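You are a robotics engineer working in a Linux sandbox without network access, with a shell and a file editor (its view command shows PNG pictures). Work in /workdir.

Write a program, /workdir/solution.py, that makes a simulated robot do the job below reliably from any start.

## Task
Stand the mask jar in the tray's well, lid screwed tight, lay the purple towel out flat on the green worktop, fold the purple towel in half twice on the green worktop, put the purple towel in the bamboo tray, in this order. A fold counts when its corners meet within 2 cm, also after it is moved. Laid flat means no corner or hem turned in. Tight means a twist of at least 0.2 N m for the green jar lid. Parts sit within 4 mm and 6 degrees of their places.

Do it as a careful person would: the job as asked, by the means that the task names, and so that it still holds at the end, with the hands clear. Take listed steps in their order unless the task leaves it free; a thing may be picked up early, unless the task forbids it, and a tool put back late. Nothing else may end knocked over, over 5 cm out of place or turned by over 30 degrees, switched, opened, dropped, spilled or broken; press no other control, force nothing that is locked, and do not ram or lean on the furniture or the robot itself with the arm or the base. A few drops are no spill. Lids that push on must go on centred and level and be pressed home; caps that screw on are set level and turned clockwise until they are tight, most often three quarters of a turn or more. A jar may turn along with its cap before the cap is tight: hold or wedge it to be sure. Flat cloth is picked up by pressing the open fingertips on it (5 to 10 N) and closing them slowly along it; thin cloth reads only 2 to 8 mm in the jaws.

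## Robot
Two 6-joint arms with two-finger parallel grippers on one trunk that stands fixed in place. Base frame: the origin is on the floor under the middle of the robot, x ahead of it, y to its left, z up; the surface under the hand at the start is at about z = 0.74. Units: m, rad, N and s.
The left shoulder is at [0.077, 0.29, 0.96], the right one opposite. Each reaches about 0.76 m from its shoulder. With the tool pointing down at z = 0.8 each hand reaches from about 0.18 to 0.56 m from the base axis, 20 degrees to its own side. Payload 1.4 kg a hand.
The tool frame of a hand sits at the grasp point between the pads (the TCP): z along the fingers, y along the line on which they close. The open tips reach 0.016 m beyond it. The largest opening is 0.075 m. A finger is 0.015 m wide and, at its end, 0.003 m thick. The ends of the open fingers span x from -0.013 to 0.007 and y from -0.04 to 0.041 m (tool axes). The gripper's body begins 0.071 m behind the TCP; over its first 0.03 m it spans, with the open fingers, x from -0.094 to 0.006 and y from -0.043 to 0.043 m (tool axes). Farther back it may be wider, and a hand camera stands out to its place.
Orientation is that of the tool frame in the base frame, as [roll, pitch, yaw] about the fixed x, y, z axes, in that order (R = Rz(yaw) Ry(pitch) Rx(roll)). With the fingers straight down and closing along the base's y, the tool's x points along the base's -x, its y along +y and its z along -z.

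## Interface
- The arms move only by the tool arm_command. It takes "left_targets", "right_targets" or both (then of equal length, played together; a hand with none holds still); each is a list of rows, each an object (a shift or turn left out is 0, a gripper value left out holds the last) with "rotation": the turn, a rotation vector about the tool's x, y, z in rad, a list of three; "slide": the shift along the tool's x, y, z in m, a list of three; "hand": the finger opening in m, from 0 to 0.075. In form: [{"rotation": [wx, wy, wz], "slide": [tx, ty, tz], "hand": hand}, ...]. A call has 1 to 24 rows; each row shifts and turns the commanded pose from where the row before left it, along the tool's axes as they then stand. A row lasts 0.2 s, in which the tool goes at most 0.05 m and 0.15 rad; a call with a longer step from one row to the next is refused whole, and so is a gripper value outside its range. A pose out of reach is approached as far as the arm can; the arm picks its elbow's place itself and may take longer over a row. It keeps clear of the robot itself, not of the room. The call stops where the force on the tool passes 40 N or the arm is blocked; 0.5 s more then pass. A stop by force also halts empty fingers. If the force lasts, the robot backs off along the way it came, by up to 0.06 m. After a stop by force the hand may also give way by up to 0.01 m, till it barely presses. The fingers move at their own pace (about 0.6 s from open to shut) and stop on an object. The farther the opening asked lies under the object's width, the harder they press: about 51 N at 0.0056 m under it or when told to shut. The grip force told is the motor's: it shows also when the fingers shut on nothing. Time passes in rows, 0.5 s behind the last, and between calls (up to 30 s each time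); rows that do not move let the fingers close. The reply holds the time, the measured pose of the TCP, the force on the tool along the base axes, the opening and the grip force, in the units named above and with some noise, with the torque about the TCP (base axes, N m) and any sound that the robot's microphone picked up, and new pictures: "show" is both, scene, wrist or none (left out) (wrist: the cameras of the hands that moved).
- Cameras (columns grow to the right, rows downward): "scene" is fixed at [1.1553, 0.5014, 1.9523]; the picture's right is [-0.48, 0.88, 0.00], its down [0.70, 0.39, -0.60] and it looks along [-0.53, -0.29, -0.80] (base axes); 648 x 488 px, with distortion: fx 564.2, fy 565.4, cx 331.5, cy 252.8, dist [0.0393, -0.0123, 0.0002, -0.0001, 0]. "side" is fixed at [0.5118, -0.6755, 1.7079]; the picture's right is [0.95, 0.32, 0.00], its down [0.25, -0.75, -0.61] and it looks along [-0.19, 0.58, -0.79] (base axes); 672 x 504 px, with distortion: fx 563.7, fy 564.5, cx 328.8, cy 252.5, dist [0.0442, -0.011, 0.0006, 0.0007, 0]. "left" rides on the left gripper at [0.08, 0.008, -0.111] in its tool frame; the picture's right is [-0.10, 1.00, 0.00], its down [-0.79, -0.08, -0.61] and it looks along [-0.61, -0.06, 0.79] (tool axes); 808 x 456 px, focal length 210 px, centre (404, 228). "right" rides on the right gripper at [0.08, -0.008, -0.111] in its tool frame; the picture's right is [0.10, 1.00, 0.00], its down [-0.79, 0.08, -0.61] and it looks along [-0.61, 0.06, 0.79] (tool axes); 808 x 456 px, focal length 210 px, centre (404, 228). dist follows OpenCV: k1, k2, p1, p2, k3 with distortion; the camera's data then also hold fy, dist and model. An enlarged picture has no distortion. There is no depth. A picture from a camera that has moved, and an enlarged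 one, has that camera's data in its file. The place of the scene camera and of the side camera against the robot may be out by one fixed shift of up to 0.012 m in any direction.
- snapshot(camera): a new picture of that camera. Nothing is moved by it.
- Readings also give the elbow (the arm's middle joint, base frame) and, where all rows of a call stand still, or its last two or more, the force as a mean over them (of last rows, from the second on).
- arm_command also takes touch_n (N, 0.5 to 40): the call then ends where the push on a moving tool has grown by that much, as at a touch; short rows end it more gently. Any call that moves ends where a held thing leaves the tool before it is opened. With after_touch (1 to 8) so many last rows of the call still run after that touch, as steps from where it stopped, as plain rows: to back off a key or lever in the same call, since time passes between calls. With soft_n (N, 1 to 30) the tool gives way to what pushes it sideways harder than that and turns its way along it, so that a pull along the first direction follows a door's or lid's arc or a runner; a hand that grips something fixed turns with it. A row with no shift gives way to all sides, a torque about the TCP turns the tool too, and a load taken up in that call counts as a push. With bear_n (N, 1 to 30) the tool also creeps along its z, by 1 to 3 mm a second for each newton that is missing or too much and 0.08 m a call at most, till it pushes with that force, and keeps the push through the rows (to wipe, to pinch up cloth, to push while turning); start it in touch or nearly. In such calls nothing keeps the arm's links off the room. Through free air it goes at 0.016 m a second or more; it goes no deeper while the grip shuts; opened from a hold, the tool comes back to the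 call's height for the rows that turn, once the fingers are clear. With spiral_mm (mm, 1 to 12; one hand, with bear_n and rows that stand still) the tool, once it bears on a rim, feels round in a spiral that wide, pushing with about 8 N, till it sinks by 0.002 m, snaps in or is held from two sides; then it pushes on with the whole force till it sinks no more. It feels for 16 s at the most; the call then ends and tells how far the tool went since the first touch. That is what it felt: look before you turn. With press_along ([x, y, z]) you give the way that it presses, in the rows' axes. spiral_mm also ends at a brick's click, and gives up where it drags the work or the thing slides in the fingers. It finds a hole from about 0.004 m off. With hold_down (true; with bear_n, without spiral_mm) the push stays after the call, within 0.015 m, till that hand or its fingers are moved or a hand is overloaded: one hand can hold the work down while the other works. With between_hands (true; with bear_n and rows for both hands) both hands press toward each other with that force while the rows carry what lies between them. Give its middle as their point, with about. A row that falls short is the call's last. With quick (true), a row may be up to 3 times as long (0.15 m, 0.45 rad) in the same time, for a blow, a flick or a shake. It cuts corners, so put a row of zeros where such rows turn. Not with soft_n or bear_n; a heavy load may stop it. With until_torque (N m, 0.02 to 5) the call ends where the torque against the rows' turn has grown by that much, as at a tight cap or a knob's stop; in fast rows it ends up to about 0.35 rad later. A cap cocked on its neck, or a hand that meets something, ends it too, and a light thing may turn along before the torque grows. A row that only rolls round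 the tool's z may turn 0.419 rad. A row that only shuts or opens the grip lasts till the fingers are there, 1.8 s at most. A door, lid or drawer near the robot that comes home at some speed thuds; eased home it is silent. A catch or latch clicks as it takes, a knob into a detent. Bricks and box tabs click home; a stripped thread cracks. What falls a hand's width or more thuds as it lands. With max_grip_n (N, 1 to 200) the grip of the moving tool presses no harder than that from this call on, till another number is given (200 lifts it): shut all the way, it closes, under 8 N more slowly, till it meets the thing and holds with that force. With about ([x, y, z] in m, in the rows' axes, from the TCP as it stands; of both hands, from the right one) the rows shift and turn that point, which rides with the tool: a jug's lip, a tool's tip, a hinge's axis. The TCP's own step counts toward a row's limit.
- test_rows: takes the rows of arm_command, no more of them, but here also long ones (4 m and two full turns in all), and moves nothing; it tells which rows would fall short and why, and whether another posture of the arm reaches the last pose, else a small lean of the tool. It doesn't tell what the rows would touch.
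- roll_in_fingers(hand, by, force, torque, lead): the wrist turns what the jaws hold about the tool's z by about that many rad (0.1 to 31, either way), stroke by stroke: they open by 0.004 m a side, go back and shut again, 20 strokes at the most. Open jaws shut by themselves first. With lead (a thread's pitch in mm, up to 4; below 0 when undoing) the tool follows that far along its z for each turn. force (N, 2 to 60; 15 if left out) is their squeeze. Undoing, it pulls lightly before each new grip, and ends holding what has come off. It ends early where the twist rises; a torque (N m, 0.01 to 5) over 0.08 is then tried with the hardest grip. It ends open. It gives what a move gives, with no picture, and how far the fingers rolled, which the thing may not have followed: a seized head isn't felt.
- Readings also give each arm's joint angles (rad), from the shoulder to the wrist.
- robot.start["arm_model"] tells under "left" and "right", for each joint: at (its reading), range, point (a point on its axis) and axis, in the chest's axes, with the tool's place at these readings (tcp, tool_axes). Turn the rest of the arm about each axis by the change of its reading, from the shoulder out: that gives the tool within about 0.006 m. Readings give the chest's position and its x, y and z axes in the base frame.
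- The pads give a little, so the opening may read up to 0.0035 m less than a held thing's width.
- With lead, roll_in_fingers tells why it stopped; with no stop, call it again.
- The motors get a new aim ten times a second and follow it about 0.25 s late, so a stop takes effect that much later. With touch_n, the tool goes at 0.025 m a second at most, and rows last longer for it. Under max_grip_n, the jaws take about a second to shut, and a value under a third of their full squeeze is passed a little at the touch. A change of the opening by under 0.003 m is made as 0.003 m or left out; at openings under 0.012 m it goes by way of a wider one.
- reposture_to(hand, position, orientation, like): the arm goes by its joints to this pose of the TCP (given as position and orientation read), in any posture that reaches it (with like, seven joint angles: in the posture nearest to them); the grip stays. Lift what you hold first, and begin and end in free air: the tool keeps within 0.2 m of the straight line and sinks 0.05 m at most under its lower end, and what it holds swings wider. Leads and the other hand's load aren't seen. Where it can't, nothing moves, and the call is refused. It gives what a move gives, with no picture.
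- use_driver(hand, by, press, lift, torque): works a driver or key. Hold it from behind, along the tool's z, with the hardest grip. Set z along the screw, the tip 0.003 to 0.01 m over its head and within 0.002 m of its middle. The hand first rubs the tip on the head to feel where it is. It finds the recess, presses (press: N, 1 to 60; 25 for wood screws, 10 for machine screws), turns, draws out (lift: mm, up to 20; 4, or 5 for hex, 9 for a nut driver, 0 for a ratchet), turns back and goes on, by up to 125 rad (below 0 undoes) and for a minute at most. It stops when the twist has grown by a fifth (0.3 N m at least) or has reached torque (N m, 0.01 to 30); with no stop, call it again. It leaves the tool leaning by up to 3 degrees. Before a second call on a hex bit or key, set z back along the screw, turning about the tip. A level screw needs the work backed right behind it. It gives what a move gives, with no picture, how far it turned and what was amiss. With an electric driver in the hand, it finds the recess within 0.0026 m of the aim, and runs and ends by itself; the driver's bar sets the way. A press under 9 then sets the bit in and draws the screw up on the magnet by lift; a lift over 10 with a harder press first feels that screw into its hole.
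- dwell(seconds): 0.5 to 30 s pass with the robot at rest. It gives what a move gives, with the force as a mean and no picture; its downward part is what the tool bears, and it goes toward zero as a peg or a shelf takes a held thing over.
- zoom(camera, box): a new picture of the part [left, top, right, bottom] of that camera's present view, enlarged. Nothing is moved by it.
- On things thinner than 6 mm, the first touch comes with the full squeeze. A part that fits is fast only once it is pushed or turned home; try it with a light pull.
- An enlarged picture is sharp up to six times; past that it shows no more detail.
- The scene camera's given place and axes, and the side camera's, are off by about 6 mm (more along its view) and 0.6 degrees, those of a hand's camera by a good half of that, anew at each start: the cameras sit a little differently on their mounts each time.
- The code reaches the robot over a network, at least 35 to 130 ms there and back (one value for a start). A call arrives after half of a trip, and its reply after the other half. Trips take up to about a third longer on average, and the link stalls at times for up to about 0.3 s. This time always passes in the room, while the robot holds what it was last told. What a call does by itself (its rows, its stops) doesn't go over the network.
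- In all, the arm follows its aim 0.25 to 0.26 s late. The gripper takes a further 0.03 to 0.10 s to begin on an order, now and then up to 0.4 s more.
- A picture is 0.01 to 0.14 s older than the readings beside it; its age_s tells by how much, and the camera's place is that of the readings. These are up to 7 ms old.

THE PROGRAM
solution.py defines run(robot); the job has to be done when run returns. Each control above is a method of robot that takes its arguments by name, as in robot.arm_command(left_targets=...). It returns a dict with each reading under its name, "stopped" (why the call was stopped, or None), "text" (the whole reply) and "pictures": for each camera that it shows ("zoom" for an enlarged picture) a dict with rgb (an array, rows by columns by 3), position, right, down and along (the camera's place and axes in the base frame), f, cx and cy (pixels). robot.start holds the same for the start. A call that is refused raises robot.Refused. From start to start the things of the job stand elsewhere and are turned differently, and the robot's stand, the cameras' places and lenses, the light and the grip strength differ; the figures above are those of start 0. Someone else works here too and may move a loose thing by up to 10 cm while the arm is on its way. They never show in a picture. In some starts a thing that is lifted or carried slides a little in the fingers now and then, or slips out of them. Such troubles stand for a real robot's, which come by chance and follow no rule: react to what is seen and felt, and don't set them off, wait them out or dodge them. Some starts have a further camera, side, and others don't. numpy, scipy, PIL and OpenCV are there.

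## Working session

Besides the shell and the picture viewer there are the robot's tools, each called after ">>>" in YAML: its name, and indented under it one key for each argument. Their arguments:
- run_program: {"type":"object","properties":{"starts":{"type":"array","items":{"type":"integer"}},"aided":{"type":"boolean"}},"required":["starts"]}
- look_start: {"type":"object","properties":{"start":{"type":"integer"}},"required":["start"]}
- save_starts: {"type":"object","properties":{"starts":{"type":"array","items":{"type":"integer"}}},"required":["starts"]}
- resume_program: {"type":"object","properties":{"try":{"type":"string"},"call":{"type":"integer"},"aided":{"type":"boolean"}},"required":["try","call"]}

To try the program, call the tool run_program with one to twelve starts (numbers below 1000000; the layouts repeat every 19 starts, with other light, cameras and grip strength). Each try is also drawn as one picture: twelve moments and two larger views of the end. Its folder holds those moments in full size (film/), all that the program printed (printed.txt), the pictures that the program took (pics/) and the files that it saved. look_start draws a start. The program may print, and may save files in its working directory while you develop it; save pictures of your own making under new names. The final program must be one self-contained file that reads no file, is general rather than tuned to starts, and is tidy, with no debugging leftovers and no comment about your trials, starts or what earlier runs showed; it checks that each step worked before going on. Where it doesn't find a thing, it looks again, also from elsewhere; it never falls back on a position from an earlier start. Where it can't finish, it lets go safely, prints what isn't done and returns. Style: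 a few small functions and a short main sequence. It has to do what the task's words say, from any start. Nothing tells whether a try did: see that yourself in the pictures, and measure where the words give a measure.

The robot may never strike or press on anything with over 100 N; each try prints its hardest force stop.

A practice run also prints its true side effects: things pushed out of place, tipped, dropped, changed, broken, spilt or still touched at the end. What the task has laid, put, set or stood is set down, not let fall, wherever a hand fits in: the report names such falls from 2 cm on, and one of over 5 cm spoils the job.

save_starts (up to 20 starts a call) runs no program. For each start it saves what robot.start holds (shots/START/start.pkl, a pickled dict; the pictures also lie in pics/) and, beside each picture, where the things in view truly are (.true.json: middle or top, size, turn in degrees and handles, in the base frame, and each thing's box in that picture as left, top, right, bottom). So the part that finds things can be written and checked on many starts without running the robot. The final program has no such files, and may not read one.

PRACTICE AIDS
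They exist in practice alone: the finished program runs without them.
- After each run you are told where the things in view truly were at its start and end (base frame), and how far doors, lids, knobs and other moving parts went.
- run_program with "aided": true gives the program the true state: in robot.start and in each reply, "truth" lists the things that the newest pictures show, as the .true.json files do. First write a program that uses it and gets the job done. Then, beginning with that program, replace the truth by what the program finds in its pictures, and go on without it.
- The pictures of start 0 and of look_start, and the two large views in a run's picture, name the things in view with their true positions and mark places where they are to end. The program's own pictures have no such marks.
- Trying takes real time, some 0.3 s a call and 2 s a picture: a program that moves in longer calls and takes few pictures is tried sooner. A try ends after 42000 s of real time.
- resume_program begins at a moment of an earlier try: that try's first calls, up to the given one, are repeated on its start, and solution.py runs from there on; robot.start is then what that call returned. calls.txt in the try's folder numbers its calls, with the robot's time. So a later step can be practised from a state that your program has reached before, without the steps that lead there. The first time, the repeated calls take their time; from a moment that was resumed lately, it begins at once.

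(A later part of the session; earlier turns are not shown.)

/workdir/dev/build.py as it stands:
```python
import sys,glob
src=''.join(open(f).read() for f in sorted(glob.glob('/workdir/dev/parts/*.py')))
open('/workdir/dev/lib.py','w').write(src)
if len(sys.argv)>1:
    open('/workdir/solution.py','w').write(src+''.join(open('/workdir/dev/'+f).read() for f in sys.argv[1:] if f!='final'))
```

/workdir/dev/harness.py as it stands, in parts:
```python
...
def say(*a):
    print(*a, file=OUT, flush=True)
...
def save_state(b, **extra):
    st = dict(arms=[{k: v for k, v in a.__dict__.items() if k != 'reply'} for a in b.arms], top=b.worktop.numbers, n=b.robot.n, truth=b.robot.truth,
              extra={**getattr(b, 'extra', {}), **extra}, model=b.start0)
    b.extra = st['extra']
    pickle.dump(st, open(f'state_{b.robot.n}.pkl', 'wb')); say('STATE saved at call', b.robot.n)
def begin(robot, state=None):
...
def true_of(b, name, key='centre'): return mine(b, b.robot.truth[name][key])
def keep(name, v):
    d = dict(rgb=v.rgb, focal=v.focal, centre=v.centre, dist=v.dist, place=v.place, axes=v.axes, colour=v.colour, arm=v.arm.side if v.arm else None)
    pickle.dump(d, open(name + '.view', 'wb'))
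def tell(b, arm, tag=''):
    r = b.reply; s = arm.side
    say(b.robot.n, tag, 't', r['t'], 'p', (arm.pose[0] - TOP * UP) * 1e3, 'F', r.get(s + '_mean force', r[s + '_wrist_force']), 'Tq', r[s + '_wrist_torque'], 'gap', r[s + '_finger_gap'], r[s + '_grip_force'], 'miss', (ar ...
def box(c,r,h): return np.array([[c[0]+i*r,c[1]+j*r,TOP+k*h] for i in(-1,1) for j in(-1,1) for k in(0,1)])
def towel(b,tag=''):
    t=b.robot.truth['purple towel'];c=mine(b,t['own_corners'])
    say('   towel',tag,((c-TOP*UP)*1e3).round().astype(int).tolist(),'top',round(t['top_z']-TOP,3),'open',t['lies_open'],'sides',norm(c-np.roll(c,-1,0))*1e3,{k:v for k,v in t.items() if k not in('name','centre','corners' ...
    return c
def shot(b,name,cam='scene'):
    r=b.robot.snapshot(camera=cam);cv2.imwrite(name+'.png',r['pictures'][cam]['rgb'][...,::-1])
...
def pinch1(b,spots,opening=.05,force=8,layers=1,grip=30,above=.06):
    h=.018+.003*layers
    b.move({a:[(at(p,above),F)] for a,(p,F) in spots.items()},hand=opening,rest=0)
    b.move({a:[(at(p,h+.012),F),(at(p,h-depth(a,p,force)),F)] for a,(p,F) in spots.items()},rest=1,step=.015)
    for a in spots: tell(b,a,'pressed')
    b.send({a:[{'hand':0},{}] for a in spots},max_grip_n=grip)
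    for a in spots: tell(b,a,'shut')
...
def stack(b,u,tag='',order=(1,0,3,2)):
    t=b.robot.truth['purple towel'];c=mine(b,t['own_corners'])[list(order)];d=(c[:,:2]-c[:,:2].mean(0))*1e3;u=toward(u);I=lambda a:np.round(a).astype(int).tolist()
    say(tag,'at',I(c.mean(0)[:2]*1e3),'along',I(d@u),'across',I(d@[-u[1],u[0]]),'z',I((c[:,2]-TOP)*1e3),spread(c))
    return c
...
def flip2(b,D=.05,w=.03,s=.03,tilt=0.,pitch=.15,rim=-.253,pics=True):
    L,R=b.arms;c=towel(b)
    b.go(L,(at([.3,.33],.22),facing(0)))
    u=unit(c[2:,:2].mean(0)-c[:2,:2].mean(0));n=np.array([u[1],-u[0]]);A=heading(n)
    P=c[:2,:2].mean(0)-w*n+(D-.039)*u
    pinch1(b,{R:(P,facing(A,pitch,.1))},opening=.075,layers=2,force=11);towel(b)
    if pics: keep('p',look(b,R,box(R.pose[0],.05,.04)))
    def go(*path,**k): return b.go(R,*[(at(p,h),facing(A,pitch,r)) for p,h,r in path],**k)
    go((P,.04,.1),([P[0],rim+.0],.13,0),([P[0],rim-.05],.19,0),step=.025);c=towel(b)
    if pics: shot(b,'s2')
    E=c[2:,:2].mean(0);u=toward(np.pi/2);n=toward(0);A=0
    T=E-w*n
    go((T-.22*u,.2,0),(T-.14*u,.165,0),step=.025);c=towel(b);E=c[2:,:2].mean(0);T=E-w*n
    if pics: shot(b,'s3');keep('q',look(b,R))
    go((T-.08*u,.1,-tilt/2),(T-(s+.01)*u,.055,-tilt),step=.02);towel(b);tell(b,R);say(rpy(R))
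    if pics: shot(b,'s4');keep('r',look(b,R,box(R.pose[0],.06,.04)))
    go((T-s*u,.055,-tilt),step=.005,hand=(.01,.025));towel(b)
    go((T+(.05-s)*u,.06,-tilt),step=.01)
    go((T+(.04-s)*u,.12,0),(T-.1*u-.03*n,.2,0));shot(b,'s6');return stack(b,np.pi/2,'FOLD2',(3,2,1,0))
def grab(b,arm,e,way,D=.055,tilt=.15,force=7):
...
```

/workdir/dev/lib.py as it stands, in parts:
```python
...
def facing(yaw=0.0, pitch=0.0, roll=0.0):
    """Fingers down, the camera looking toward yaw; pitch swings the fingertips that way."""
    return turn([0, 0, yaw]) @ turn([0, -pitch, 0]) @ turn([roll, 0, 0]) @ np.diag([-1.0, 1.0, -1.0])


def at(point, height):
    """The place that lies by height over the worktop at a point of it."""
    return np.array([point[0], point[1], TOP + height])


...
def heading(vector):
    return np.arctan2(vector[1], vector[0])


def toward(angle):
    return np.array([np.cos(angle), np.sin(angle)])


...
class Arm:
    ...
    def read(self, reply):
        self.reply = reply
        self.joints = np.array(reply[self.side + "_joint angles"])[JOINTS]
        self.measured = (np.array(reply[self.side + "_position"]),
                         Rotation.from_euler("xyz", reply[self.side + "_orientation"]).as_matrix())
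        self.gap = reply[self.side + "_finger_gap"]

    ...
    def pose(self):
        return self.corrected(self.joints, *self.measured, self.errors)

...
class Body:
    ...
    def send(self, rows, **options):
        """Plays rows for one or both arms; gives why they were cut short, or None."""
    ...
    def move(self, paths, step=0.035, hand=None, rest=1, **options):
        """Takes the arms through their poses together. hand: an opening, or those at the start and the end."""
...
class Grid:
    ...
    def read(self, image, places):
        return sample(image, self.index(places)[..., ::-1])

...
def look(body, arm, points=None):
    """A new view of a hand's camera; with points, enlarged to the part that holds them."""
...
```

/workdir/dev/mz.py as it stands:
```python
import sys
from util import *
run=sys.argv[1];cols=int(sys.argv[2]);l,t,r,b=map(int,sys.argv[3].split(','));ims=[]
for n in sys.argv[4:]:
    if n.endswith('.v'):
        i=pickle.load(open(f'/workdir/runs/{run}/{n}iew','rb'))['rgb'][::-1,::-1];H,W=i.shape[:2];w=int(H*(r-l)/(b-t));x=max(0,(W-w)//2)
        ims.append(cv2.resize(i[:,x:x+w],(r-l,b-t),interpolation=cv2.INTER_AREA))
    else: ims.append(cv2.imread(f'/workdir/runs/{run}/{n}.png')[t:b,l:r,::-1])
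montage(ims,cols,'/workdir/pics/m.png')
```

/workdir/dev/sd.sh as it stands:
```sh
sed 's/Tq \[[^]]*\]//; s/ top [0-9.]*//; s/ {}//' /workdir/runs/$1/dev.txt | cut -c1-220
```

>>> resume_program:
  try: "034_start13"
  call: 91
  aided: true

```text
start 13: the program ran to its end; ended at 170 s after 18 calls; force stops 0; side effects: fa towel is still touched; picture: runs/037_start13/film.png
truly, at the start (base frame, m): mask jar middle [0.328, 0.376, 0.764], turned -78.0 degrees; green jar lid middle [0.495, 0.354, 0.747], turned 57.0 degrees; purple towel middle [0.368, 0.01, 0.766], its own corners [[0.296, -0.061, 0.743], [0.461, -0.083, 0.743], [0.45, 0.109, 0.743], [0.284, -0.035, 0.769]], 26% lying open; green worktop top [0.435, -0.012, 0.74], turned -90.0 degrees; tray top [0.301, -0.348, 0.745], turned -90.0 degrees; compact lid middle [0.305, 0.57, 0.814], turned to -0.0 degrees (shut 0.0, open 115.0); blush compact middle [0.305, 0.57, 0.805], turned -90.0 degrees; tester wipe middle [0.404, 0.517, 0.804], its own corners [[0.373, 0.55, 0.803], [0.375, 0.49, 0.803], [0.435, 0.484, 0.803], [0.433, 0.544, 0.803]], 100% lying open; stray mascara middle [0.395, 0.63, 0.86], turned 0.0 degrees; tester brush middle [0.338, 0.687, 0.808], turned 86.0 degrees; bamboo tray middle [0.337, -0.348, 0.753], turned -90.0 degrees; tester brush middle [0.338, 0.727, 0.808], turned 86.0 degrees; glass cloth middle [0.538, 0.588, 0.803], its own corners [[0.459, 0.66, 0.804], [0.467, 0.512, 0.803], [0.614, 0.517, 0.803], [0.606, 0.665, 0.803]], 100% lying open
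truly, at the end (base frame, m): mask jar middle [0.328, 0.376, 0.764], turned -78.0 degrees; green jar lid middle [0.495, 0.354, 0.747], turned 57.0 degrees; purple towel middle [0.277, -0.348, 0.762], its own corners [[0.2, -0.269, 0.8], [0.198, -0.291, 0.809], [0.201, -0.297, 0.787], [0.197, -0.286, 0.767]], 25% lying open; green worktop top [0.435, -0.012, 0.74], turned -90.0 degrees; tray top [0.301, -0.348, 0.745], turned -90.0 degrees; bamboo tray middle [0.337, -0.348, 0.753], turned -90.0 degrees; tester wipe middle [0.404, 0.517, 0.804], its own corners [[0.373, 0.55, 0.803], [0.375, 0.49, 0.803], [0.435, 0.484, 0.803], [0.433, 0.544, 0.803]], 100% lying open; compact lid middle [0.305, 0.57, 0.814], turned to -0.0 degrees (shut 0.0, open 115.0); blush compact middle [0.305, 0.57, 0.805], turned -90.0 degrees; pink scent flask middle [0.275, -0.633, 0.774], turned -85.0 degrees; stray mascara middle [0.395, 0.63, 0.86], turned 0.0 degrees; glass cloth middle [0.538, 0.588, 0.803], its own corners [[0.459, 0.66, 0.804], [0.467, 0.512, 0.803], [0.614, 0.517, 0.803], [0.606, 0.665, 0.803]], 100% lying open; tester brush middle [0.338, 0.687, 0.808], turned 86.0 degrees; purple scent flask middle [0.291, -0.703, 0.774], turned -87.0 degrees; atomiser pump middle [0.425, -0.653, 0.782], turned -90.0 degrees; tester brush middle [0.338, 0.727, 0.808], turned 86.0 degrees
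truly, parts that move: compact lid turns from 0 (shut) to 115 (open) degrees: -0 at the start, -0 to -0 on the way, -0 at the end
```

```bash
cd /workdir/dev && r=$(ls ../runs | tail -1); sh sd.sh $r; python3 mz.py $r 3 20,130,360,390 p.v s1 s2 s3 s4 s6
```

```text
start at [463, 48] along [0, -3, 11, -7] across [0, 12, 0, -12] z [6, 10, 20, 16] spread 24
94 pressed t 147.3 p [424.5  19.9  22.9] F [-2.4, -2.8, 12.4]  gap 0.075 0.1 miss [ 3.4 -0.5 40.4]
95 shut t 150.9 p [432.2  13.2  25.4] F [-1.92, -1.18, 13.17]  gap 0.0177 25.4 miss [11.1 -7.3 42.8]
[0.32, -0.14, 0.18]
grip at [468, 26] along [7, -2, 1, -6] across [-2, 7, 4, -9] z [13, 19, 49, 71] spread 17
s1 at [412, -143] along [11, 1, -1, -10] across [5, 12, 0, -18] z [224, 233, 260, 276] spread 32
s2 at [409, -281] along [12, 1, -1, -11] across [7, 13, 2, -22] z [218, 230, 257, 273] spread 38
s3 at [340, -287] along [13, 1, -1, -12] across [7, 14, 1, -23] z [154, 167, 193, 209] spread 39
s4 at [227, -286] along [13, 1, -1, -12] across [7, 14, 2, -23] z [27, 39, 65, 81] spread 39
107  t 168.4 p [ 220.1 -321.9   51.1] F [2.43, 0.11, -0.96]  gap 0.045 0.0 miss [ 0.2 -2.   1.1]
  ! 108 arm_command ["right hand out of reach, approached as far as the arm can: row 2 (row 2: the arm would meet the robot's body; short by 0.007 m and 0.0 rad)"]
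end at [194, -286] along [2, -2, 1, -1] across [0, 11, 5, -17] z [27, 46, 69, 60] spread 28
```

View /workdir/pics/m.png

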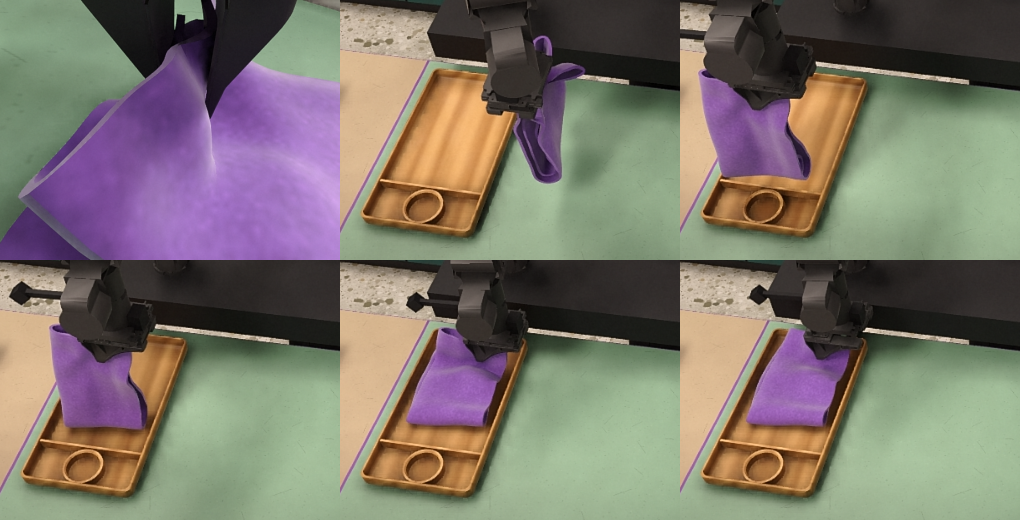

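```bash
cd /workdir/dev
cat >> harness.py <<'E'
def flip1(b,D=.035,w=.022,s=.02,shear=.009,goal=.45,op=.055,pics=True):
    L,R=b.arms;c=towel(b);c=c[:,:2]
    o=np.argsort(c[:,0]);near=c[o[:2]][np.argsort(-c[o[:2],1])];fi=o[2:][np.argsort(-c[o[2:],1])]
    P={a:near[k]+[D-op/2-.0015,-a.sign*w] for k,a in enumerate(b.arms)}
    F=lambda a,r=0:facing(-a.sign*np.pi/2,0,a.sign*r)
    pinch1(b,{a:(P[a],F(a,.06)) for a in b.arms},opening=op,force=8);towel(b)
    if pics: keep('f1p',look(b,L,box(L.pose[0],.05,.04)))
    def both(f,*path,**k): return b.move({a:[(at(f[a]+[dx,0],h),F(a)) for dx,h in path] for a in b.arms},**k)
    both(P,(0,.04),step=.025,rest=0)
    G={a:np.array([goal-.2,P[a][1]]) for a in b.arms}
    both(G,(0,.11),step=.025);c=towel(b)[:,:2]
    if pics: shot(b,'f1a')
    T={a:c[fi[k]]+[0,shear-a.sign*w] for k,a in enumerate(b.arms)}
    both(T,(-.14,.13),(-.08,.1),(-s-.01,.045),step=.02);towel(b);tell(b,L);tell(b,R)
    if pics: shot(b,'f1b');keep('f1q',look(b,L,box(L.pose[0],.05,.04)))
    both(T,(-s,.045),step=.005,hand=(.005,.02))
    both(T,(.04-s,.048),step=.01)
    both(T,(.03-s,.1),(-.1,.18));shot(b,'f1c');return towel(b,'FOLD1')
def into_tray(b,c,A,near,yc,D=.06,w=.035,pics=True):
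    L,R=b.arms;O=(3,2,1,0);u=toward(A);n=toward(A-np.pi/2)
    P=c[:,:2].mean(0)-w*n-(D-.039)*u
    pinch1(b,{R:(P,facing(A-np.pi/2,.25,-.15))},opening=.075,layers=2.5,force=12)
    def go(name,*path,**k):
        b.go(R,*[(at([x,y],h),facing(np.radians(a),0,r)) for x,y,h,a,r in path],**{'step':.02,**k})
        if name and pics: shot(b,name);stack(b,np.radians(path[-1][3]+90),name,O)
    y=yc+.065-w;a=np.degrees(A)-90
    go('',(*P,.06,a,0),(P[0]-.02,P[1]-.05,.15,0,0),(.37,-.15,.25,0,0))
    go('t2',(near+.2,y,.25,90,0),(near+.24,y,.245,90,0),rest=3)
    go('t3',(near+.24,y,.215,90,0),(near+.175,y,.18,90,0),(near+.11,y,.11,90,0),(near+.07,y,.055,90,0))
    go('t4',(near+.065,y,.055,90,0),step=.002,hand=(.02,.035))
    go('t5',(near+.035,y,.06,90,.2),(near+.01,y,.07,90,.45),step=.012);tell(b,R)
    go('',(near+.04,y,.13,90,.3),(.36,-.15,.2,0,0),step=.035);shot(b,'t6');stack(b,np.pi,'END',O)
E
cat > exp38.py <<'E'
def run(robot):
    b=begin(robot,'/workdir/runs/013_start13/state_58.pkl');L,R=b.arms
    shot(b,'s0');flip1(b)
    save_state(b)
E
python3 build.py harness.py exp38.py; ls ../runs/013_start13/*.pkl
```

```text
../runs/013_start13/state_58.pkl
../runs/013_start13/state_65.pkl
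../runs/013_start13/state_81.pkl
```

>>> resume_program:
  try: "013_start13"
  call: 58
  aided: true

```text
start 13: the program ran to its end; ended at 114 s after 17 calls; force stops 0; side effects: none; picture: runs/038_start13/film.png
truly, at the start (base frame, m): mask jar middle [0.328, 0.376, 0.764], turned -78.0 degrees; green jar lid middle [0.495, 0.354, 0.747], turned 57.0 degrees; purple towel middle [0.368, 0.01, 0.766], its own corners [[0.296, -0.061, 0.743], [0.461, -0.083, 0.743], [0.45, 0.109, 0.743], [0.284, -0.035, 0.769]], 26% lying open; green worktop top [0.435, -0.012, 0.74], turned -90.0 degrees; tray top [0.301, -0.348, 0.745], turned -90.0 degrees; compact lid middle [0.305, 0.57, 0.814], turned to -0.0 degrees (shut 0.0, open 115.0); blush compact middle [0.305, 0.57, 0.805], turned -90.0 degrees; tester wipe middle [0.404, 0.517, 0.804], its own corners [[0.373, 0.55, 0.803], [0.375, 0.49, 0.803], [0.435, 0.484, 0.803], [0.433, 0.544, 0.803]], 100% lying open; stray mascara middle [0.395, 0.63, 0.86], turned 0.0 degrees; tester brush middle [0.338, 0.687, 0.808], turned 86.0 degrees; bamboo tray middle [0.337, -0.348, 0.753], turned -90.0 degrees; tester brush middle [0.338, 0.727, 0.808], turned 86.0 degrees; glass cloth middle [0.538, 0.588, 0.803], its own corners [[0.459, 0.66, 0.804], [0.467, 0.512, 0.803], [0.614, 0.517, 0.803], [0.606, 0.665, 0.803]], 100% lying open
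truly, at the end (base frame, m): mask jar middle [0.328, 0.376, 0.764], turned -78.0 degrees; green jar lid middle [0.495, 0.354, 0.747], turned 57.0 degrees; purple towel middle [0.407, 0.036, 0.747], its own corners [[0.487, -0.172, 0.749], [0.466, -0.182, 0.744], [0.465, 0.248, 0.747], [0.476, 0.249, 0.762]], 52% lying open; green worktop top [0.435, -0.012, 0.74], turned -90.0 degrees; tray top [0.301, -0.348, 0.745], turned -90.0 degrees; bamboo tray middle [0.337, -0.348, 0.753], turned -90.0 degrees; tester wipe middle [0.404, 0.517, 0.804], its own corners [[0.373, 0.55, 0.803], [0.375, 0.49, 0.803], [0.435, 0.484, 0.803], [0.433, 0.544, 0.803]], 100% lying open; compact lid middle [0.305, 0.57, 0.814], turned to -0.0 degrees (shut 0.0, open 115.0); blush compact middle [0.305, 0.57, 0.805], turned -90.0 degrees; stray mascara middle [0.395, 0.63, 0.86], turned 0.0 degrees; glass cloth middle [0.538, 0.588, 0.803], its own corners [[0.459, 0.66, 0.804], [0.467, 0.512, 0.803], [0.614, 0.517, 0.803], [0.606, 0.665, 0.803]], 100% lying open
truly, parts that move: compact lid turns from 0 (shut) to 115 (open) degrees: -0 at the start, -0 to -0 on the way, -0 at the end
```

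```bash
cd /workdir/dev && r=$(ls ../runs | tail -1); sh sd.sh $r; python3 mz.py $r 3 150,170,490,430 s0 f1p.v f1a f1b f1q.v f1c
```

```text
   towel  [[275, -181, 3], [548, -189, 4], [558, 237, 9], [290, 256, 3]] open 0.99 sides [273.1 426.1 268.7 437.2]
61 pressed t 98.8 p [297.4 233.1  19. ] F [-1.5, 0.3, 9.0]  gap 0.0549 0.0 miss [ 1.6 -1.   5.3]
61 pressed t 98.8 p [ 283.7 -157.7   18.7] F [-2.0, -0.3, 5.0]  gap 0.0555 0.1 miss [2.5 1.1 5.6]
62 shut t 102.3 p [304.8 233.1  19.5] F [-0.65, 0.36, 5.51]  gap 0.0043 32.6 miss [ 9.  -1.   5.8]
62 shut t 102.3 p [ 289.  -158.    19.6] F [-0.31, -0.13, 4.26]  gap 0.0047 32.2 miss [7.8 0.7 6.6]
   towel  [[290, -179, 8], [532, -191, 4], [548, 242, 9], [305, 252, 5]] open 0.95 sides [242.3 433.3 243.2 431.2]
   towel  [[254, -181, 96], [462, -182, 4], [461, 247, 9], [254, 251, 93]] open 0.81 sides [227.4 429.  223.4 432. ]
   towel  [[433, -170, 36], [461, -182, 4], [461, 247, 9], [430, 251, 30]] open 0.51 sides [ 44.2 429.   37.7 421.1]
68  t 108.4 p [432.3 233.9  45.5] F [-3.0, 1.3, 1.4]  gap 0.0043 31.1 miss [ 1.5 -0.   0.5]
68  t 108.4 p [ 433.3 -151.    48.6] F [-5.6, -0.8, 0.3]  gap 0.0043 32.2 miss [1.  0.  3.7]
   towel FOLD1 [[482, -173, 9], [461, -183, 4], [461, 247, 7], [472, 248, 22]] open 0.52 sides [ 23.8 430.   18.6 421.3]
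STATE saved at call 75
```

View /workdir/pics/m.png

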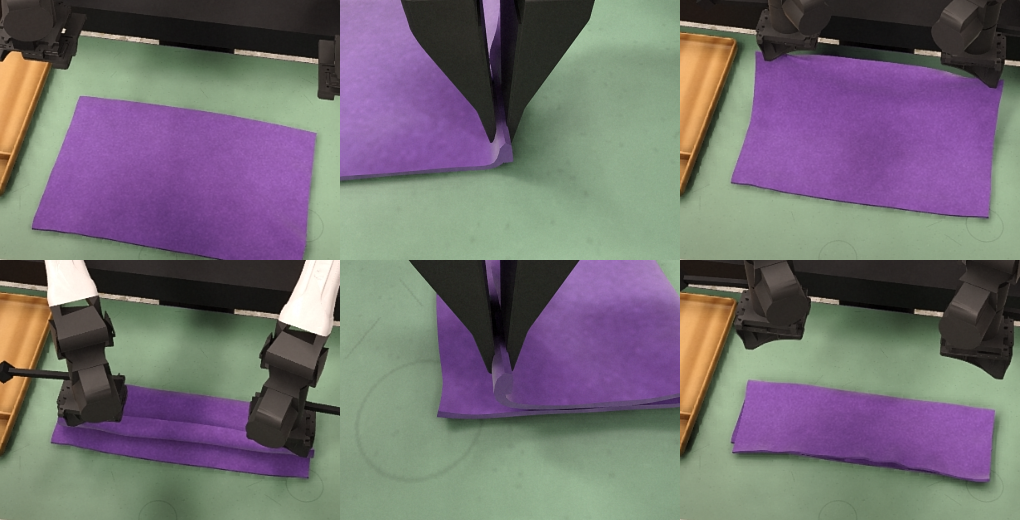

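```bash
cd /workdir/dev && sed -i "s/return stack(b,np.pi\/2,'FOLD2',(3,2,1,0))/return stack(b,np.pi\/2,'FOLD2',(2,3,0,1))/; s/L,R=b.arms;O=(3,2,1,0);u=toward(A)/L,R=b.arms;O=(2,3,0,1);u=toward(A)/" harness.py && cat > exp39.py <<'E'
def run(robot):
    b=begin(robot,'/workdir/runs/013_start13/state_58.pkl');L,R=b.arms
    flip1(b,s=.036,pics=False);save_state(b)
    c=flip2(b,pics=False);save_state(b)
    m=true_of(b,'purple towel')[:2];A=heading(c[:,:2].mean(0)-m)+np.arctan2(.07,.11);say('axis',np.degrees(A))
    into_tray(b,c,A,.168,-.348)
E
python3 build.py harness.py exp39.py
```

```text
(no output)
```

>>> resume_program:
  try: "013_start13"
  call: 58
  aided: true

```text
start 13: the program ran to its end; ended at 170 s after 36 calls; force stops 0; side effects: none; picture: runs/039_start13/film.png
truly, at the start (base frame, m): mask jar middle [0.328, 0.376, 0.764], turned -78.0 degrees; green jar lid middle [0.495, 0.354, 0.747], turned 57.0 degrees; purple towel middle [0.368, 0.01, 0.766], its own corners [[0.296, -0.061, 0.743], [0.461, -0.083, 0.743], [0.45, 0.109, 0.743], [0.284, -0.035, 0.769]], 26% lying open; green worktop top [0.435, -0.012, 0.74], turned -90.0 degrees; tray top [0.301, -0.348, 0.745], turned -90.0 degrees; compact lid middle [0.305, 0.57, 0.814], turned to -0.0 degrees (shut 0.0, open 115.0); blush compact middle [0.305, 0.57, 0.805], turned -90.0 degrees; tester wipe middle [0.404, 0.517, 0.804], its own corners [[0.373, 0.55, 0.803], [0.375, 0.49, 0.803], [0.435, 0.484, 0.803], [0.433, 0.544, 0.803]], 100% lying open; stray mascara middle [0.395, 0.63, 0.86], turned 0.0 degrees; tester brush middle [0.338, 0.687, 0.808], turned 86.0 degrees; bamboo tray middle [0.337, -0.348, 0.753], turned -90.0 degrees; tester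 brush middle [0.338, 0.727, 0.808], turned 86.0 degrees; glass cloth middle [0.538, 0.588, 0.803], its own corners [[0.459, 0.66, 0.804], [0.467, 0.512, 0.803], [0.614, 0.517, 0.803], [0.606, 0.665, 0.803]], 100% lying open
truly, at the end (base frame, m): mask jar middle [0.328, 0.376, 0.764], turned -78.0 degrees; green jar lid middle [0.495, 0.354, 0.747], turned 57.0 degrees; purple towel middle [0.266, -0.333, 0.765], its own corners [[0.173, -0.354, 0.748], [0.41, -0.372, 0.748], [0.26, -0.321, 0.747], [0.209, -0.312, 0.748]], 25% lying open; green worktop top [0.435, -0.012, 0.74], turned -90.0 degrees; tray top [0.3, -0.347, 0.745], turned -90.0 degrees; tester wipe middle [0.404, 0.517, 0.804], its own corners [[0.373, 0.55, 0.803], [0.375, 0.49, 0.803], [0.435, 0.484, 0.803], [0.433, 0.544, 0.803]], 100% lying open; compact lid middle [0.305, 0.57, 0.814], turned to -0.0 degrees (shut 0.0, open 115.0); bamboo tray middle [0.337, -0.347, 0.753], turned -90.0 degrees; blush compact middle [0.305, 0.57, 0.805], turned -90.0 degrees; stray mascara middle [0.395, 0.63, 0.86], turned 0.0 degrees; glass cloth middle [0.538, 0.588, 0.803], its own corners [[0.459, 0.66, 0.804], [0.467, 0.512, 0.803], [0.614, 0.517, 0.803], [0.606, 0.665, 0.803]], 100% lying open; tester brush middle [0.338, 0.687, 0.808], turned 86.0 degrees; tester brush middle [0.338, 0.727, 0.808], turned 86.0 degrees
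truly, parts that move: compact lid turns from 0 (shut) to 115 (open) degrees: -0 at the start, -0 to -0 on the way, -0 at the end
```

```bash
cd /workdir/dev && r=$(ls ../runs | tail -1); sh sd.sh $r | grep -v '^   towel  '; python3 mz.py $r 3 30,130,450,410 f1c s6 t3 t4 t5 t6
```

```text
60 pressed t 98.7 p [297.2 233.3  19. ] F [-1.2, 0.3, 8.8]  gap 0.0549 0.2 miss [ 1.4 -0.8  5.3]
60 pressed t 98.7 p [ 284.1 -158.5   18.7] F [-1.5, 0.1, 5.4]  gap 0.0555 0.1 miss [2.9 0.2 5.6]
61 shut t 102.2 p [305.  233.1  19.4] F [-0.32, 0.32, 5.67]  gap 0.0043 32.9 miss [ 9.2 -1.   5.7]
61 shut t 102.2 p [ 289.2 -158.4   19.6] F [0.21, -0.14, 4.04]  gap 0.0047 32.2 miss [8.  0.3 6.6]
64  t 108.0 p [415.9 233.8  46.4] F [-1.7, 0.9, 0.0]  gap 0.0043 31.4 miss [ 1.1 -0.2  1.4]
64  t 108.0 p [ 416.9 -151.9   48.2] F [-4.9, -2.8, 0.7]  gap 0.0043 31.4 miss [0.7 0.2 3.3]
   towel FOLD1 [[478, -173, 8], [461, -183, 3], [462, 247, 8], [466, 252, 20]] open 0.53 sides [ 20.3 430.   13.6 425.4]
STATE saved at call 68
71 pressed t 121.7 p [ 441.1 -165.9   20.8] F [-2.8, -0.9, 10.5]  gap 0.075 0.1 miss [ 1.5  1.5 23.7]
72 shut t 125.5 p [ 445.1 -160.2   21.4] F [-1.93, -0.8, 10.22]  gap 0.0109 24.2 miss [ 5.5  7.1 24.5]
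75  t 133.5 p [450.1 -33.1  57.6] F [-1.9, -0.5, 0.4]  gap 0.0065 31.4 miss [-1.4 -1.5  2.6]
[0.15, 0.01, 0.0]
FOLD2 at [456, -17] along [72, 77, -66, -83] across [-15, -17, 15, 18] z [8, 19, 213, 182] spread 165
STATE saved at call 79
axis 93.57211960888351
81 pressed t 142.6 p [428.  -35.7  26.3] F [-2.4, -1.7, 13.4]  gap 0.0747 0.0 miss [ 5.7  3.7 37.5]
82 shut t 146.3 p [436.9 -29.1  24.1] F [-1.33, -0.4, 12.07]  gap 0.0109 25.9 miss [14.5 10.3 35.6]
t2 at [391, -329] along [4, 31, 18, -54] across [-12, -26, -4, 41] z [135, 160, 245, 53] spread 108
t3 at [282, -336] along [11, 67, 73, -152] across [-12, -20, -10, 43] z [7, 11, 58, 31] spread 232
t4 at [277, -341] along [7, 63, 83, -153] across [-17, -25, 2, 40] z [7, 12, 42, 32] spread 239
t5 at [258, -341] along [3, 53, 90, -146] across [-19, -28, 15, 32] z [7, 7, 8, 8] spread 237
92  t 165.8 p [ 183.3 -318.    70.8] F [-0.3, 0.4, 0.2]  gap 0.035 0.5 miss [5.5 0.1 1.1]
END at [258, -341] along [3, 54, 90, -147] across [-19, -28, 14, 32] z [7, 8, 8, 8] spread 238
```

View /workdir/pics/m.png

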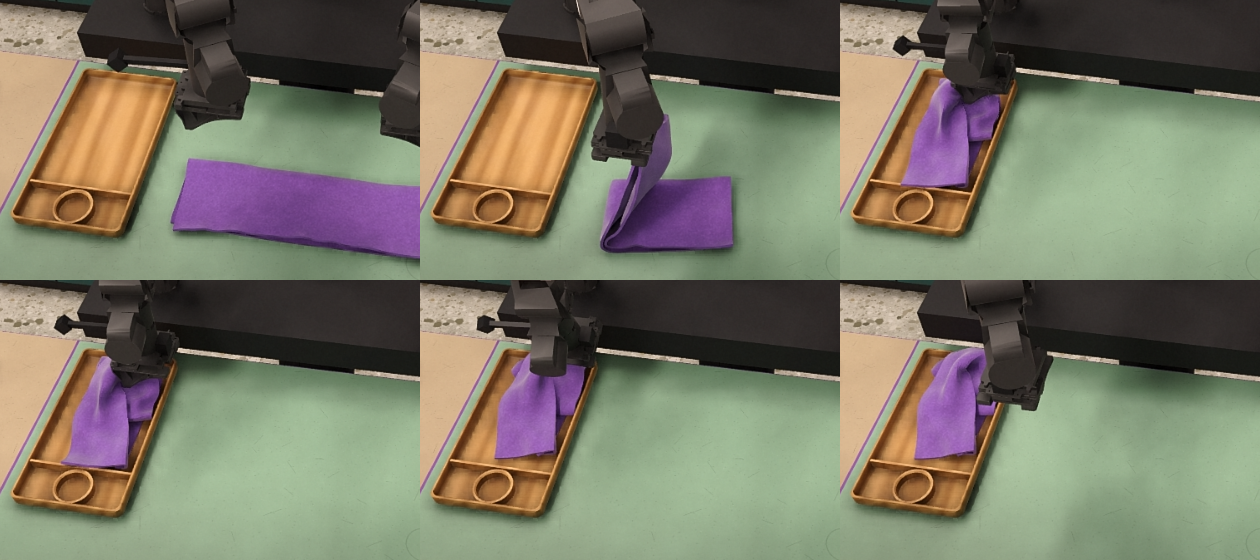

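```bash
cd /workdir/dev && python3 - <<'E'
s=open('harness.py').read()
s=s.replace("""    both(T,(-s,.045),step=.005,hand=(.005,.02))
    both(T,(.04-s,.048),step=.01)
    both(T,(.03-s,.1),(-.1,.18));shot(b,'f1c');return towel(b,'FOLD1')
""","""    if hold: return T
    both(T,(-s,.045),step=.02,hand=.075);b.send({a:[{},{}] for a in b.arms})
    both(T,(.03,.045),step=.02)
    both(T,(.03,.1),(-.1,.18));shot(b,'f1c');return towel(b,'FOLD1')
""").replace("op=.055,pics=True):","op=.055,pics=True,hold=False):")
open('harness.py','w').write(s)
E
cat > exp40.py <<'E'
def run(robot):
    b=begin(robot,'/workdir/runs/013_start13/state_58.pkl');L,R=b.arms
    T=flip1(b,s=.026,pics=False,hold=True);save_state(b,T=[T[L],T[R]])
    F=lambda a:facing(-a.sign*np.pi/2)
    def both(*path,**k): return b.move({a:[(at(T[a]+[dx,0],h),F(a)) for dx,h in path] for a in b.arms},**k)
    def see(n):
        for a in b.arms: keep(n+a.side[0],look(b,a,box(T[a],.07,.03)))
        towel(b,n)
    b.send({a:[{'hand':.075},{},{}] for a in b.arms});see('a')
    both((.0,.045),step=.02);see('b')
    both((.04,.045),step=.02);towel(b,'c');both((.04,.1),(-.02,.12));see('d')
E
python3 build.py harness.py exp40.py
```

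```text
(no output)
```

>>> resume_program:
  try: "013_start13"
  call: 58
  aided: true

```text
start 13: the program ran to its end; ended at 115 s after 22 calls; force stops 0; side effects: none; picture: runs/040_start13/film.png
truly, at the start (base frame, m): mask jar middle [0.328, 0.376, 0.764], turned -78.0 degrees; green jar lid middle [0.495, 0.354, 0.747], turned 57.0 degrees; purple towel middle [0.368, 0.01, 0.766], its own corners [[0.296, -0.061, 0.743], [0.461, -0.083, 0.743], [0.45, 0.109, 0.743], [0.284, -0.035, 0.769]], 26% lying open; green worktop top [0.435, -0.012, 0.74], turned -90.0 degrees; tray top [0.301, -0.348, 0.745], turned -90.0 degrees; compact lid middle [0.305, 0.57, 0.814], turned to -0.0 degrees (shut 0.0, open 115.0); blush compact middle [0.305, 0.57, 0.805], turned -90.0 degrees; tester wipe middle [0.404, 0.517, 0.804], its own corners [[0.373, 0.55, 0.803], [0.375, 0.49, 0.803], [0.435, 0.484, 0.803], [0.433, 0.544, 0.803]], 100% lying open; stray mascara middle [0.395, 0.63, 0.86], turned 0.0 degrees; tester brush middle [0.338, 0.687, 0.808], turned 86.0 degrees; bamboo tray middle [0.337, -0.348, 0.753], turned -90.0 degrees; tester brush middle [0.338, 0.727, 0.808], turned 86.0 degrees; glass cloth middle [0.538, 0.588, 0.803], its own corners [[0.459, 0.66, 0.804], [0.467, 0.512, 0.803], [0.614, 0.517, 0.803], [0.606, 0.665, 0.803]], 100% lying open
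truly, at the end (base frame, m): mask jar middle [0.328, 0.376, 0.764], turned -78.0 degrees; green jar lid middle [0.495, 0.354, 0.747], turned 57.0 degrees; purple towel middle [0.405, 0.037, 0.747], its own corners [[0.484, -0.168, 0.756], [0.468, -0.181, 0.744], [0.465, 0.249, 0.748], [0.464, 0.254, 0.764]], 52% lying open; green worktop top [0.435, -0.012, 0.74], turned -90.0 degrees; tray top [0.301, -0.348, 0.745], turned -90.0 degrees; bamboo tray middle [0.337, -0.348, 0.753], turned -90.0 degrees; tester wipe middle [0.404, 0.517, 0.804], its own corners [[0.373, 0.55, 0.803], [0.375, 0.49, 0.803], [0.435, 0.484, 0.803], [0.433, 0.544, 0.803]], 100% lying open; compact lid middle [0.305, 0.57, 0.814], turned to -0.0 degrees (shut 0.0, open 115.0); blush compact middle [0.305, 0.57, 0.805], turned -90.0 degrees; glass cloth middle [0.538, 0.588, 0.803], its own corners [[0.459, 0.66, 0.804], [0.467, 0.512, 0.803], [0.614, 0.517, 0.803], [0.606, 0.665, 0.803]], 100% lying open; stray mascara middle [0.395, 0.63, 0.86], turned 0.0 degrees; polish shaker plug middle [0.792, -0.04, 1.04], turned 90.0 degrees; polish shaker cord middle [0.834, -0.032, 0.952]; finished work tray middle [0.865, 0.28, 0.942], turned 90.0 degrees; gel brush middle [0.854, -0.2, 1.001], turned -64.0 degrees; brush pot middle [0.87, -0.2, 0.965], turned 0.0 degrees
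truly, parts that move: compact lid turns from 0 (shut) to 115 (open) degrees: -0 at the start, -0 to -0 on the way, -0 at the end
```

```bash
cd /workdir/dev && r=$(ls ../runs | tail -1); sh sd.sh $r | tail -n 8; python3 mz.py $r 3 0,0,360,230 al.v bl.v dl.v ar.v br.v dr.v
```

```text
   towel  [[428, -171, 36], [463, -182, 5], [461, 248, 9], [424, 252, 30]] open 0.51 sides [ 48.  430.   42.7 423.1]
64  t 108.2 p [426.1 234.2  46.1] F [-2.2, 0.6, 0.5]  gap 0.0043 31.7 miss [ 1.3 -0.8  1.1]
64  t 108.2 p [ 427.7 -151.1   48.6] F [-1.6, -0.8, 0.6]  gap 0.0043 31.6 miss [ 0.4 -0.   3.7]
STATE saved at call 64
   towel a [[469, -169, 28], [462, -182, 4], [461, 248, 8], [460, 253, 24]] open 0.52 sides [ 28.2 430.   16.8 422.1]
   towel b [[479, -169, 16], [463, -182, 4], [461, 248, 8], [460, 253, 24]] open 0.52 sides [ 23.9 430.   16.8 422.5]
   towel c [[479, -169, 16], [463, -182, 4], [461, 248, 8], [460, 253, 24]] open 0.52 sides [ 23.9 430.   16.8 422.5]
   towel d [[479, -169, 16], [463, -182, 4], [461, 248, 8], [460, 253, 24]] open 0.52 sides [ 23.9 430.   16.8 422.5]
```

View /workdir/pics/m.png

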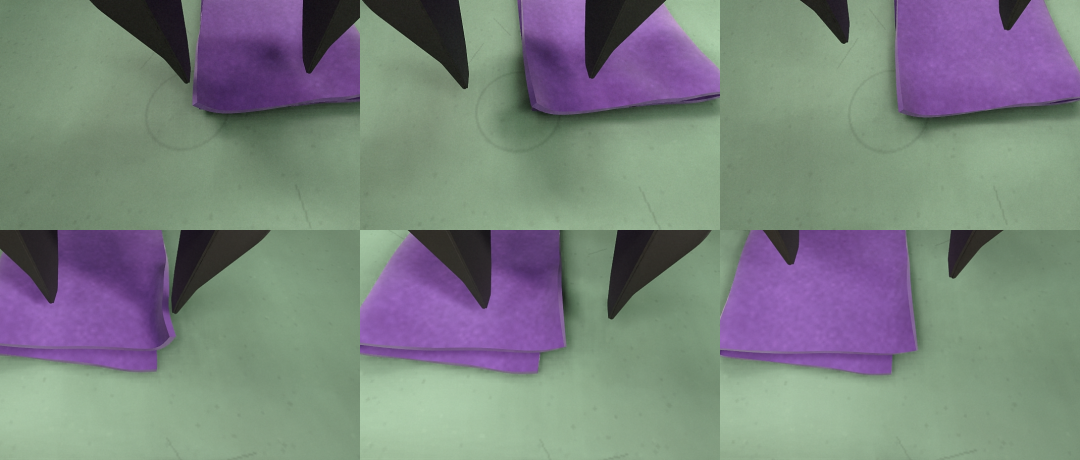

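```bash
cd /workdir/dev && python3 - <<'E'
s=open('harness.py').read()
s=s.replace("both(T,(-.14,.13),(-.08,.1),(-s-.01,.045),step=.02)","both(T,(-.14,.105),(-.09,.09),(-.055,.06),(-s,.045),step=.02)")
s=s.replace("""    both(T,(-s,.045),step=.02,hand=.075);b.send({a:[{},{}] for a in b.arms})
    both(T,(.03,.045),step=.02)
    both(T,(.03,.1),(-.1,.18))""","""    b.send({a:[{'hand':.075},{}] for a in b.arms})
    both(T,(0,.045),(0,.1),(-.1,.18))""")
s=s.replace("go((T-.22*u,.2,0),(T-.14*u,.165,0),step=.025)","go((T-.22*u,.17,0),(T-.15*u,.155,0),step=.025)")
s=s.replace("go((T-.08*u,.1,-tilt/2),(T-(s+.01)*u,.055,-tilt),step=.02)","go((T-.09*u,.11,-tilt/2),(T-s*u,.055,-tilt),step=.02)")
s=s.replace("""    go((T-s*u,.055,-tilt),step=.005,hand=(.01,.025));towel(b)
    go((T+(.05-s)*u,.06,-tilt),step=.01)
    go((T+(.04-s)*u,.12,0),""","""    b.send({R:[{'hand':.075},{}]});shot(b,'s5');stack(b,np.pi/2,'open',(2,3,0,1))
    go((T+(.05-s)*u,.055,-tilt),step=.015)
    go((T+(.04-s)*u,.12,0),""")
s=s.replace("go('t4',(near+.065,y,.055,90,0),step=.002,hand=(.02,.035))","b.send({R:[{'hand':.075},{}]});go('t4',(near+.069,y,.055,90,0))")
s=s.replace("[0,shear-a.sign*w]","[0,shear-a.sign*(w+.002)]").replace("shear=.009","shear=.007")
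open('harness.py','w').write(s)
E
cat > exp41.py <<'E'
def run(robot):
    b=begin(robot,'/workdir/runs/013_start13/state_58.pkl');L,R=b.arms
    flip1(b,s=.04,pics=False);save_state(b)
    c=flip2(b,s=.04,pics=False);save_state(b)
    m=true_of(b,'purple towel')[:2];A=heading(c[:,:2].mean(0)-m)+np.arctan2(.07,.11);say('axis',np.degrees(A))
    into_tray(b,c,A,.168,-.348)
E
python3 build.py harness.py exp41.py
```

```text
(no output)
```

>>> resume_program:
  try: "013_start13"
  call: 58
  aided: true

```text
start 13: the program ran to its end; ended at 168 s after 37 calls; force stops 0; side effects: none; picture: runs/041_start13/film.png
truly, at the start (base frame, m): mask jar middle [0.328, 0.376, 0.764], turned -78.0 degrees; green jar lid middle [0.495, 0.354, 0.747], turned 57.0 degrees; purple towel middle [0.368, 0.01, 0.766], its own corners [[0.296, -0.061, 0.743], [0.461, -0.083, 0.743], [0.45, 0.109, 0.743], [0.284, -0.035, 0.769]], 26% lying open; green worktop top [0.435, -0.012, 0.74], turned -90.0 degrees; tray top [0.301, -0.348, 0.745], turned -90.0 degrees; compact lid middle [0.305, 0.57, 0.814], turned to -0.0 degrees (shut 0.0, open 115.0); blush compact middle [0.305, 0.57, 0.805], turned -90.0 degrees; tester wipe middle [0.404, 0.517, 0.804], its own corners [[0.373, 0.55, 0.803], [0.375, 0.49, 0.803], [0.435, 0.484, 0.803], [0.433, 0.544, 0.803]], 100% lying open; stray mascara middle [0.395, 0.63, 0.86], turned 0.0 degrees; tester brush middle [0.338, 0.687, 0.808], turned 86.0 degrees; bamboo tray middle [0.337, -0.348, 0.753], turned -90.0 degrees; tester brush middle [0.338, 0.727, 0.808], turned 86.0 degrees; glass cloth middle [0.538, 0.588, 0.803], its own corners [[0.459, 0.66, 0.804], [0.467, 0.512, 0.803], [0.614, 0.517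, 0.803], [0.606, 0.665, 0.803]], 100% lying open
truly, at the end (base frame, m): mask jar middle [0.328, 0.376, 0.764], turned -78.0 degrees; green jar lid middle [0.495, 0.354, 0.747], turned 57.0 degrees; purple towel middle [0.285, -0.348, 0.762], its own corners [[0.186, -0.305, 0.767], [0.204, -0.289, 0.785], [0.204, -0.285, 0.755], [0.202, -0.289, 0.764]], 25% lying open; green worktop top [0.435, -0.012, 0.74], turned -90.0 degrees; tray top [0.301, -0.348, 0.745], turned -90.0 degrees; tester wipe middle [0.404, 0.517, 0.804], its own corners [[0.373, 0.55, 0.803], [0.375, 0.49, 0.803], [0.435, 0.484, 0.803], [0.433, 0.544, 0.803]], 100% lying open; bamboo tray middle [0.337, -0.348, 0.753], turned -90.0 degrees; compact lid middle [0.305, 0.57, 0.814], turned to -0.0 degrees (shut 0.0, open 115.0); blush compact middle [0.305, 0.57, 0.805], turned -90.0 degrees; stray mascara middle [0.395, 0.63, 0.86], turned 0.0 degrees; glass cloth middle [0.538, 0.588, 0.803], its own corners [[0.459, 0.66, 0.804], [0.467, 0.512, 0.803], [0.614, 0.517, 0.803], [0.606, 0.665, 0.803]], 100% lying open; tester brush middle [0.338, 0.687, 0.808], turned 86.0 degrees; tester brush middle [0.338, 0.727, 0.808], turned 86.0 degrees
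truly, parts that move: compact lid turns from 0 (shut) to 115 (open) degrees: -0 at the start, -0 to -0 on the way, -0 at the end
```

```bash
cd /workdir/dev && r=$(ls ../runs | tail -1); sh sd.sh $r | grep -v '^   towel  \|pressed'; python3 mz.py $r 3 30,130,430,400 f1c s5 s6 t4 t5 t6
```

```text
61 shut t 102.2 p [304.7 232.8  19.4] F [-0.4, 0.36, 5.67]  gap 0.0043 32.9 miss [ 8.9 -1.3  5.7]
61 shut t 102.2 p [ 289.4 -158.2   19.5] F [-0.32, -0.09, 4.22]  gap 0.005 25.8 miss [8.2 0.5 6.5]
64  t 108.5 p [423.7 229.4  46.4] F [-2.9, 1.1, -0.5]  gap 0.0043 31.4 miss [ 1.9 -0.6  1.5]
64  t 108.5 p [ 422.9 -151.1   48.3] F [-1.4, -1.3, 0.2]  gap 0.0047 28.5 miss [-0.4 -0.1  3.3]
   towel FOLD1 [[463, -171, 14], [463, -182, 5], [462, 247, 9], [456, 246, 20]] open 0.52 sides [ 14.2 429.   12.6 417.1]
STATE saved at call 67
71 shut t 124.5 p [ 439.6 -157.3   22.4] F [-2.26, -0.78, 9.6]  gap 0.0077 34.9 miss [ 6.4  8.4 24.8]
74  t 132.3 p [449.8 -40.   58.2] F [-7.2, -4.2, 0.4]  gap 0.0068 28.0 miss [ 0.4 -3.   3.2]
[0.15, 0.0, -0.0]
open at [480, 2] along [5, 5, -1, -9] across [-2, 2, -1, 2] z [9, 14, 33, 35] spread 16
FOLD2 at [477, 10] along [-2, -3, 11, -7] across [-6, -2, 6, 1] z [8, 13, 16, 26] spread 19
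STATE saved at call 79
axis 92.25667675903692
82 shut t 144.7 p [451.  -19.1  25.4] F [-3.02, -2.07, 13.35]  gap 0.0149 25.1 miss [ 8.6 -6.7 41.8]
t2 at [408, -292] along [2, 3, 2, -6] across [3, 0, 4, -8] z [227, 236, 242, 271] spread 14
t3 at [243, -293] along [1, 3, 2, -6] across [3, -1, 4, -7] z [41, 50, 56, 85] spread 14
t4 at [213, -290] along [10, 5, 4, -19] across [-1, 1, 3, -4] z [29, 43, 57, 72] spread 29
  ! 92 arm_command ["right hand out of reach, approached as far as the arm can: row 5 (row 5: the arm would meet the robot's body; short by 0.007 m and 0.035 rad)"]
t5 at [194, -293] along [-5, -3, 13, -5] across [-7, -3, 13, -3] z [15, 24, 27, 45] spread 27
93  t 164.0 p [ 211.4 -319.6   60. ] F [-3.1, 0.6, 0.3]  gap 0.075 0.1 miss [0. 0. 0.]
END at [194, -293] along [-5, -3, 13, -5] across [-7, -3, 13, -3] z [15, 24, 27, 45] spread 27
```

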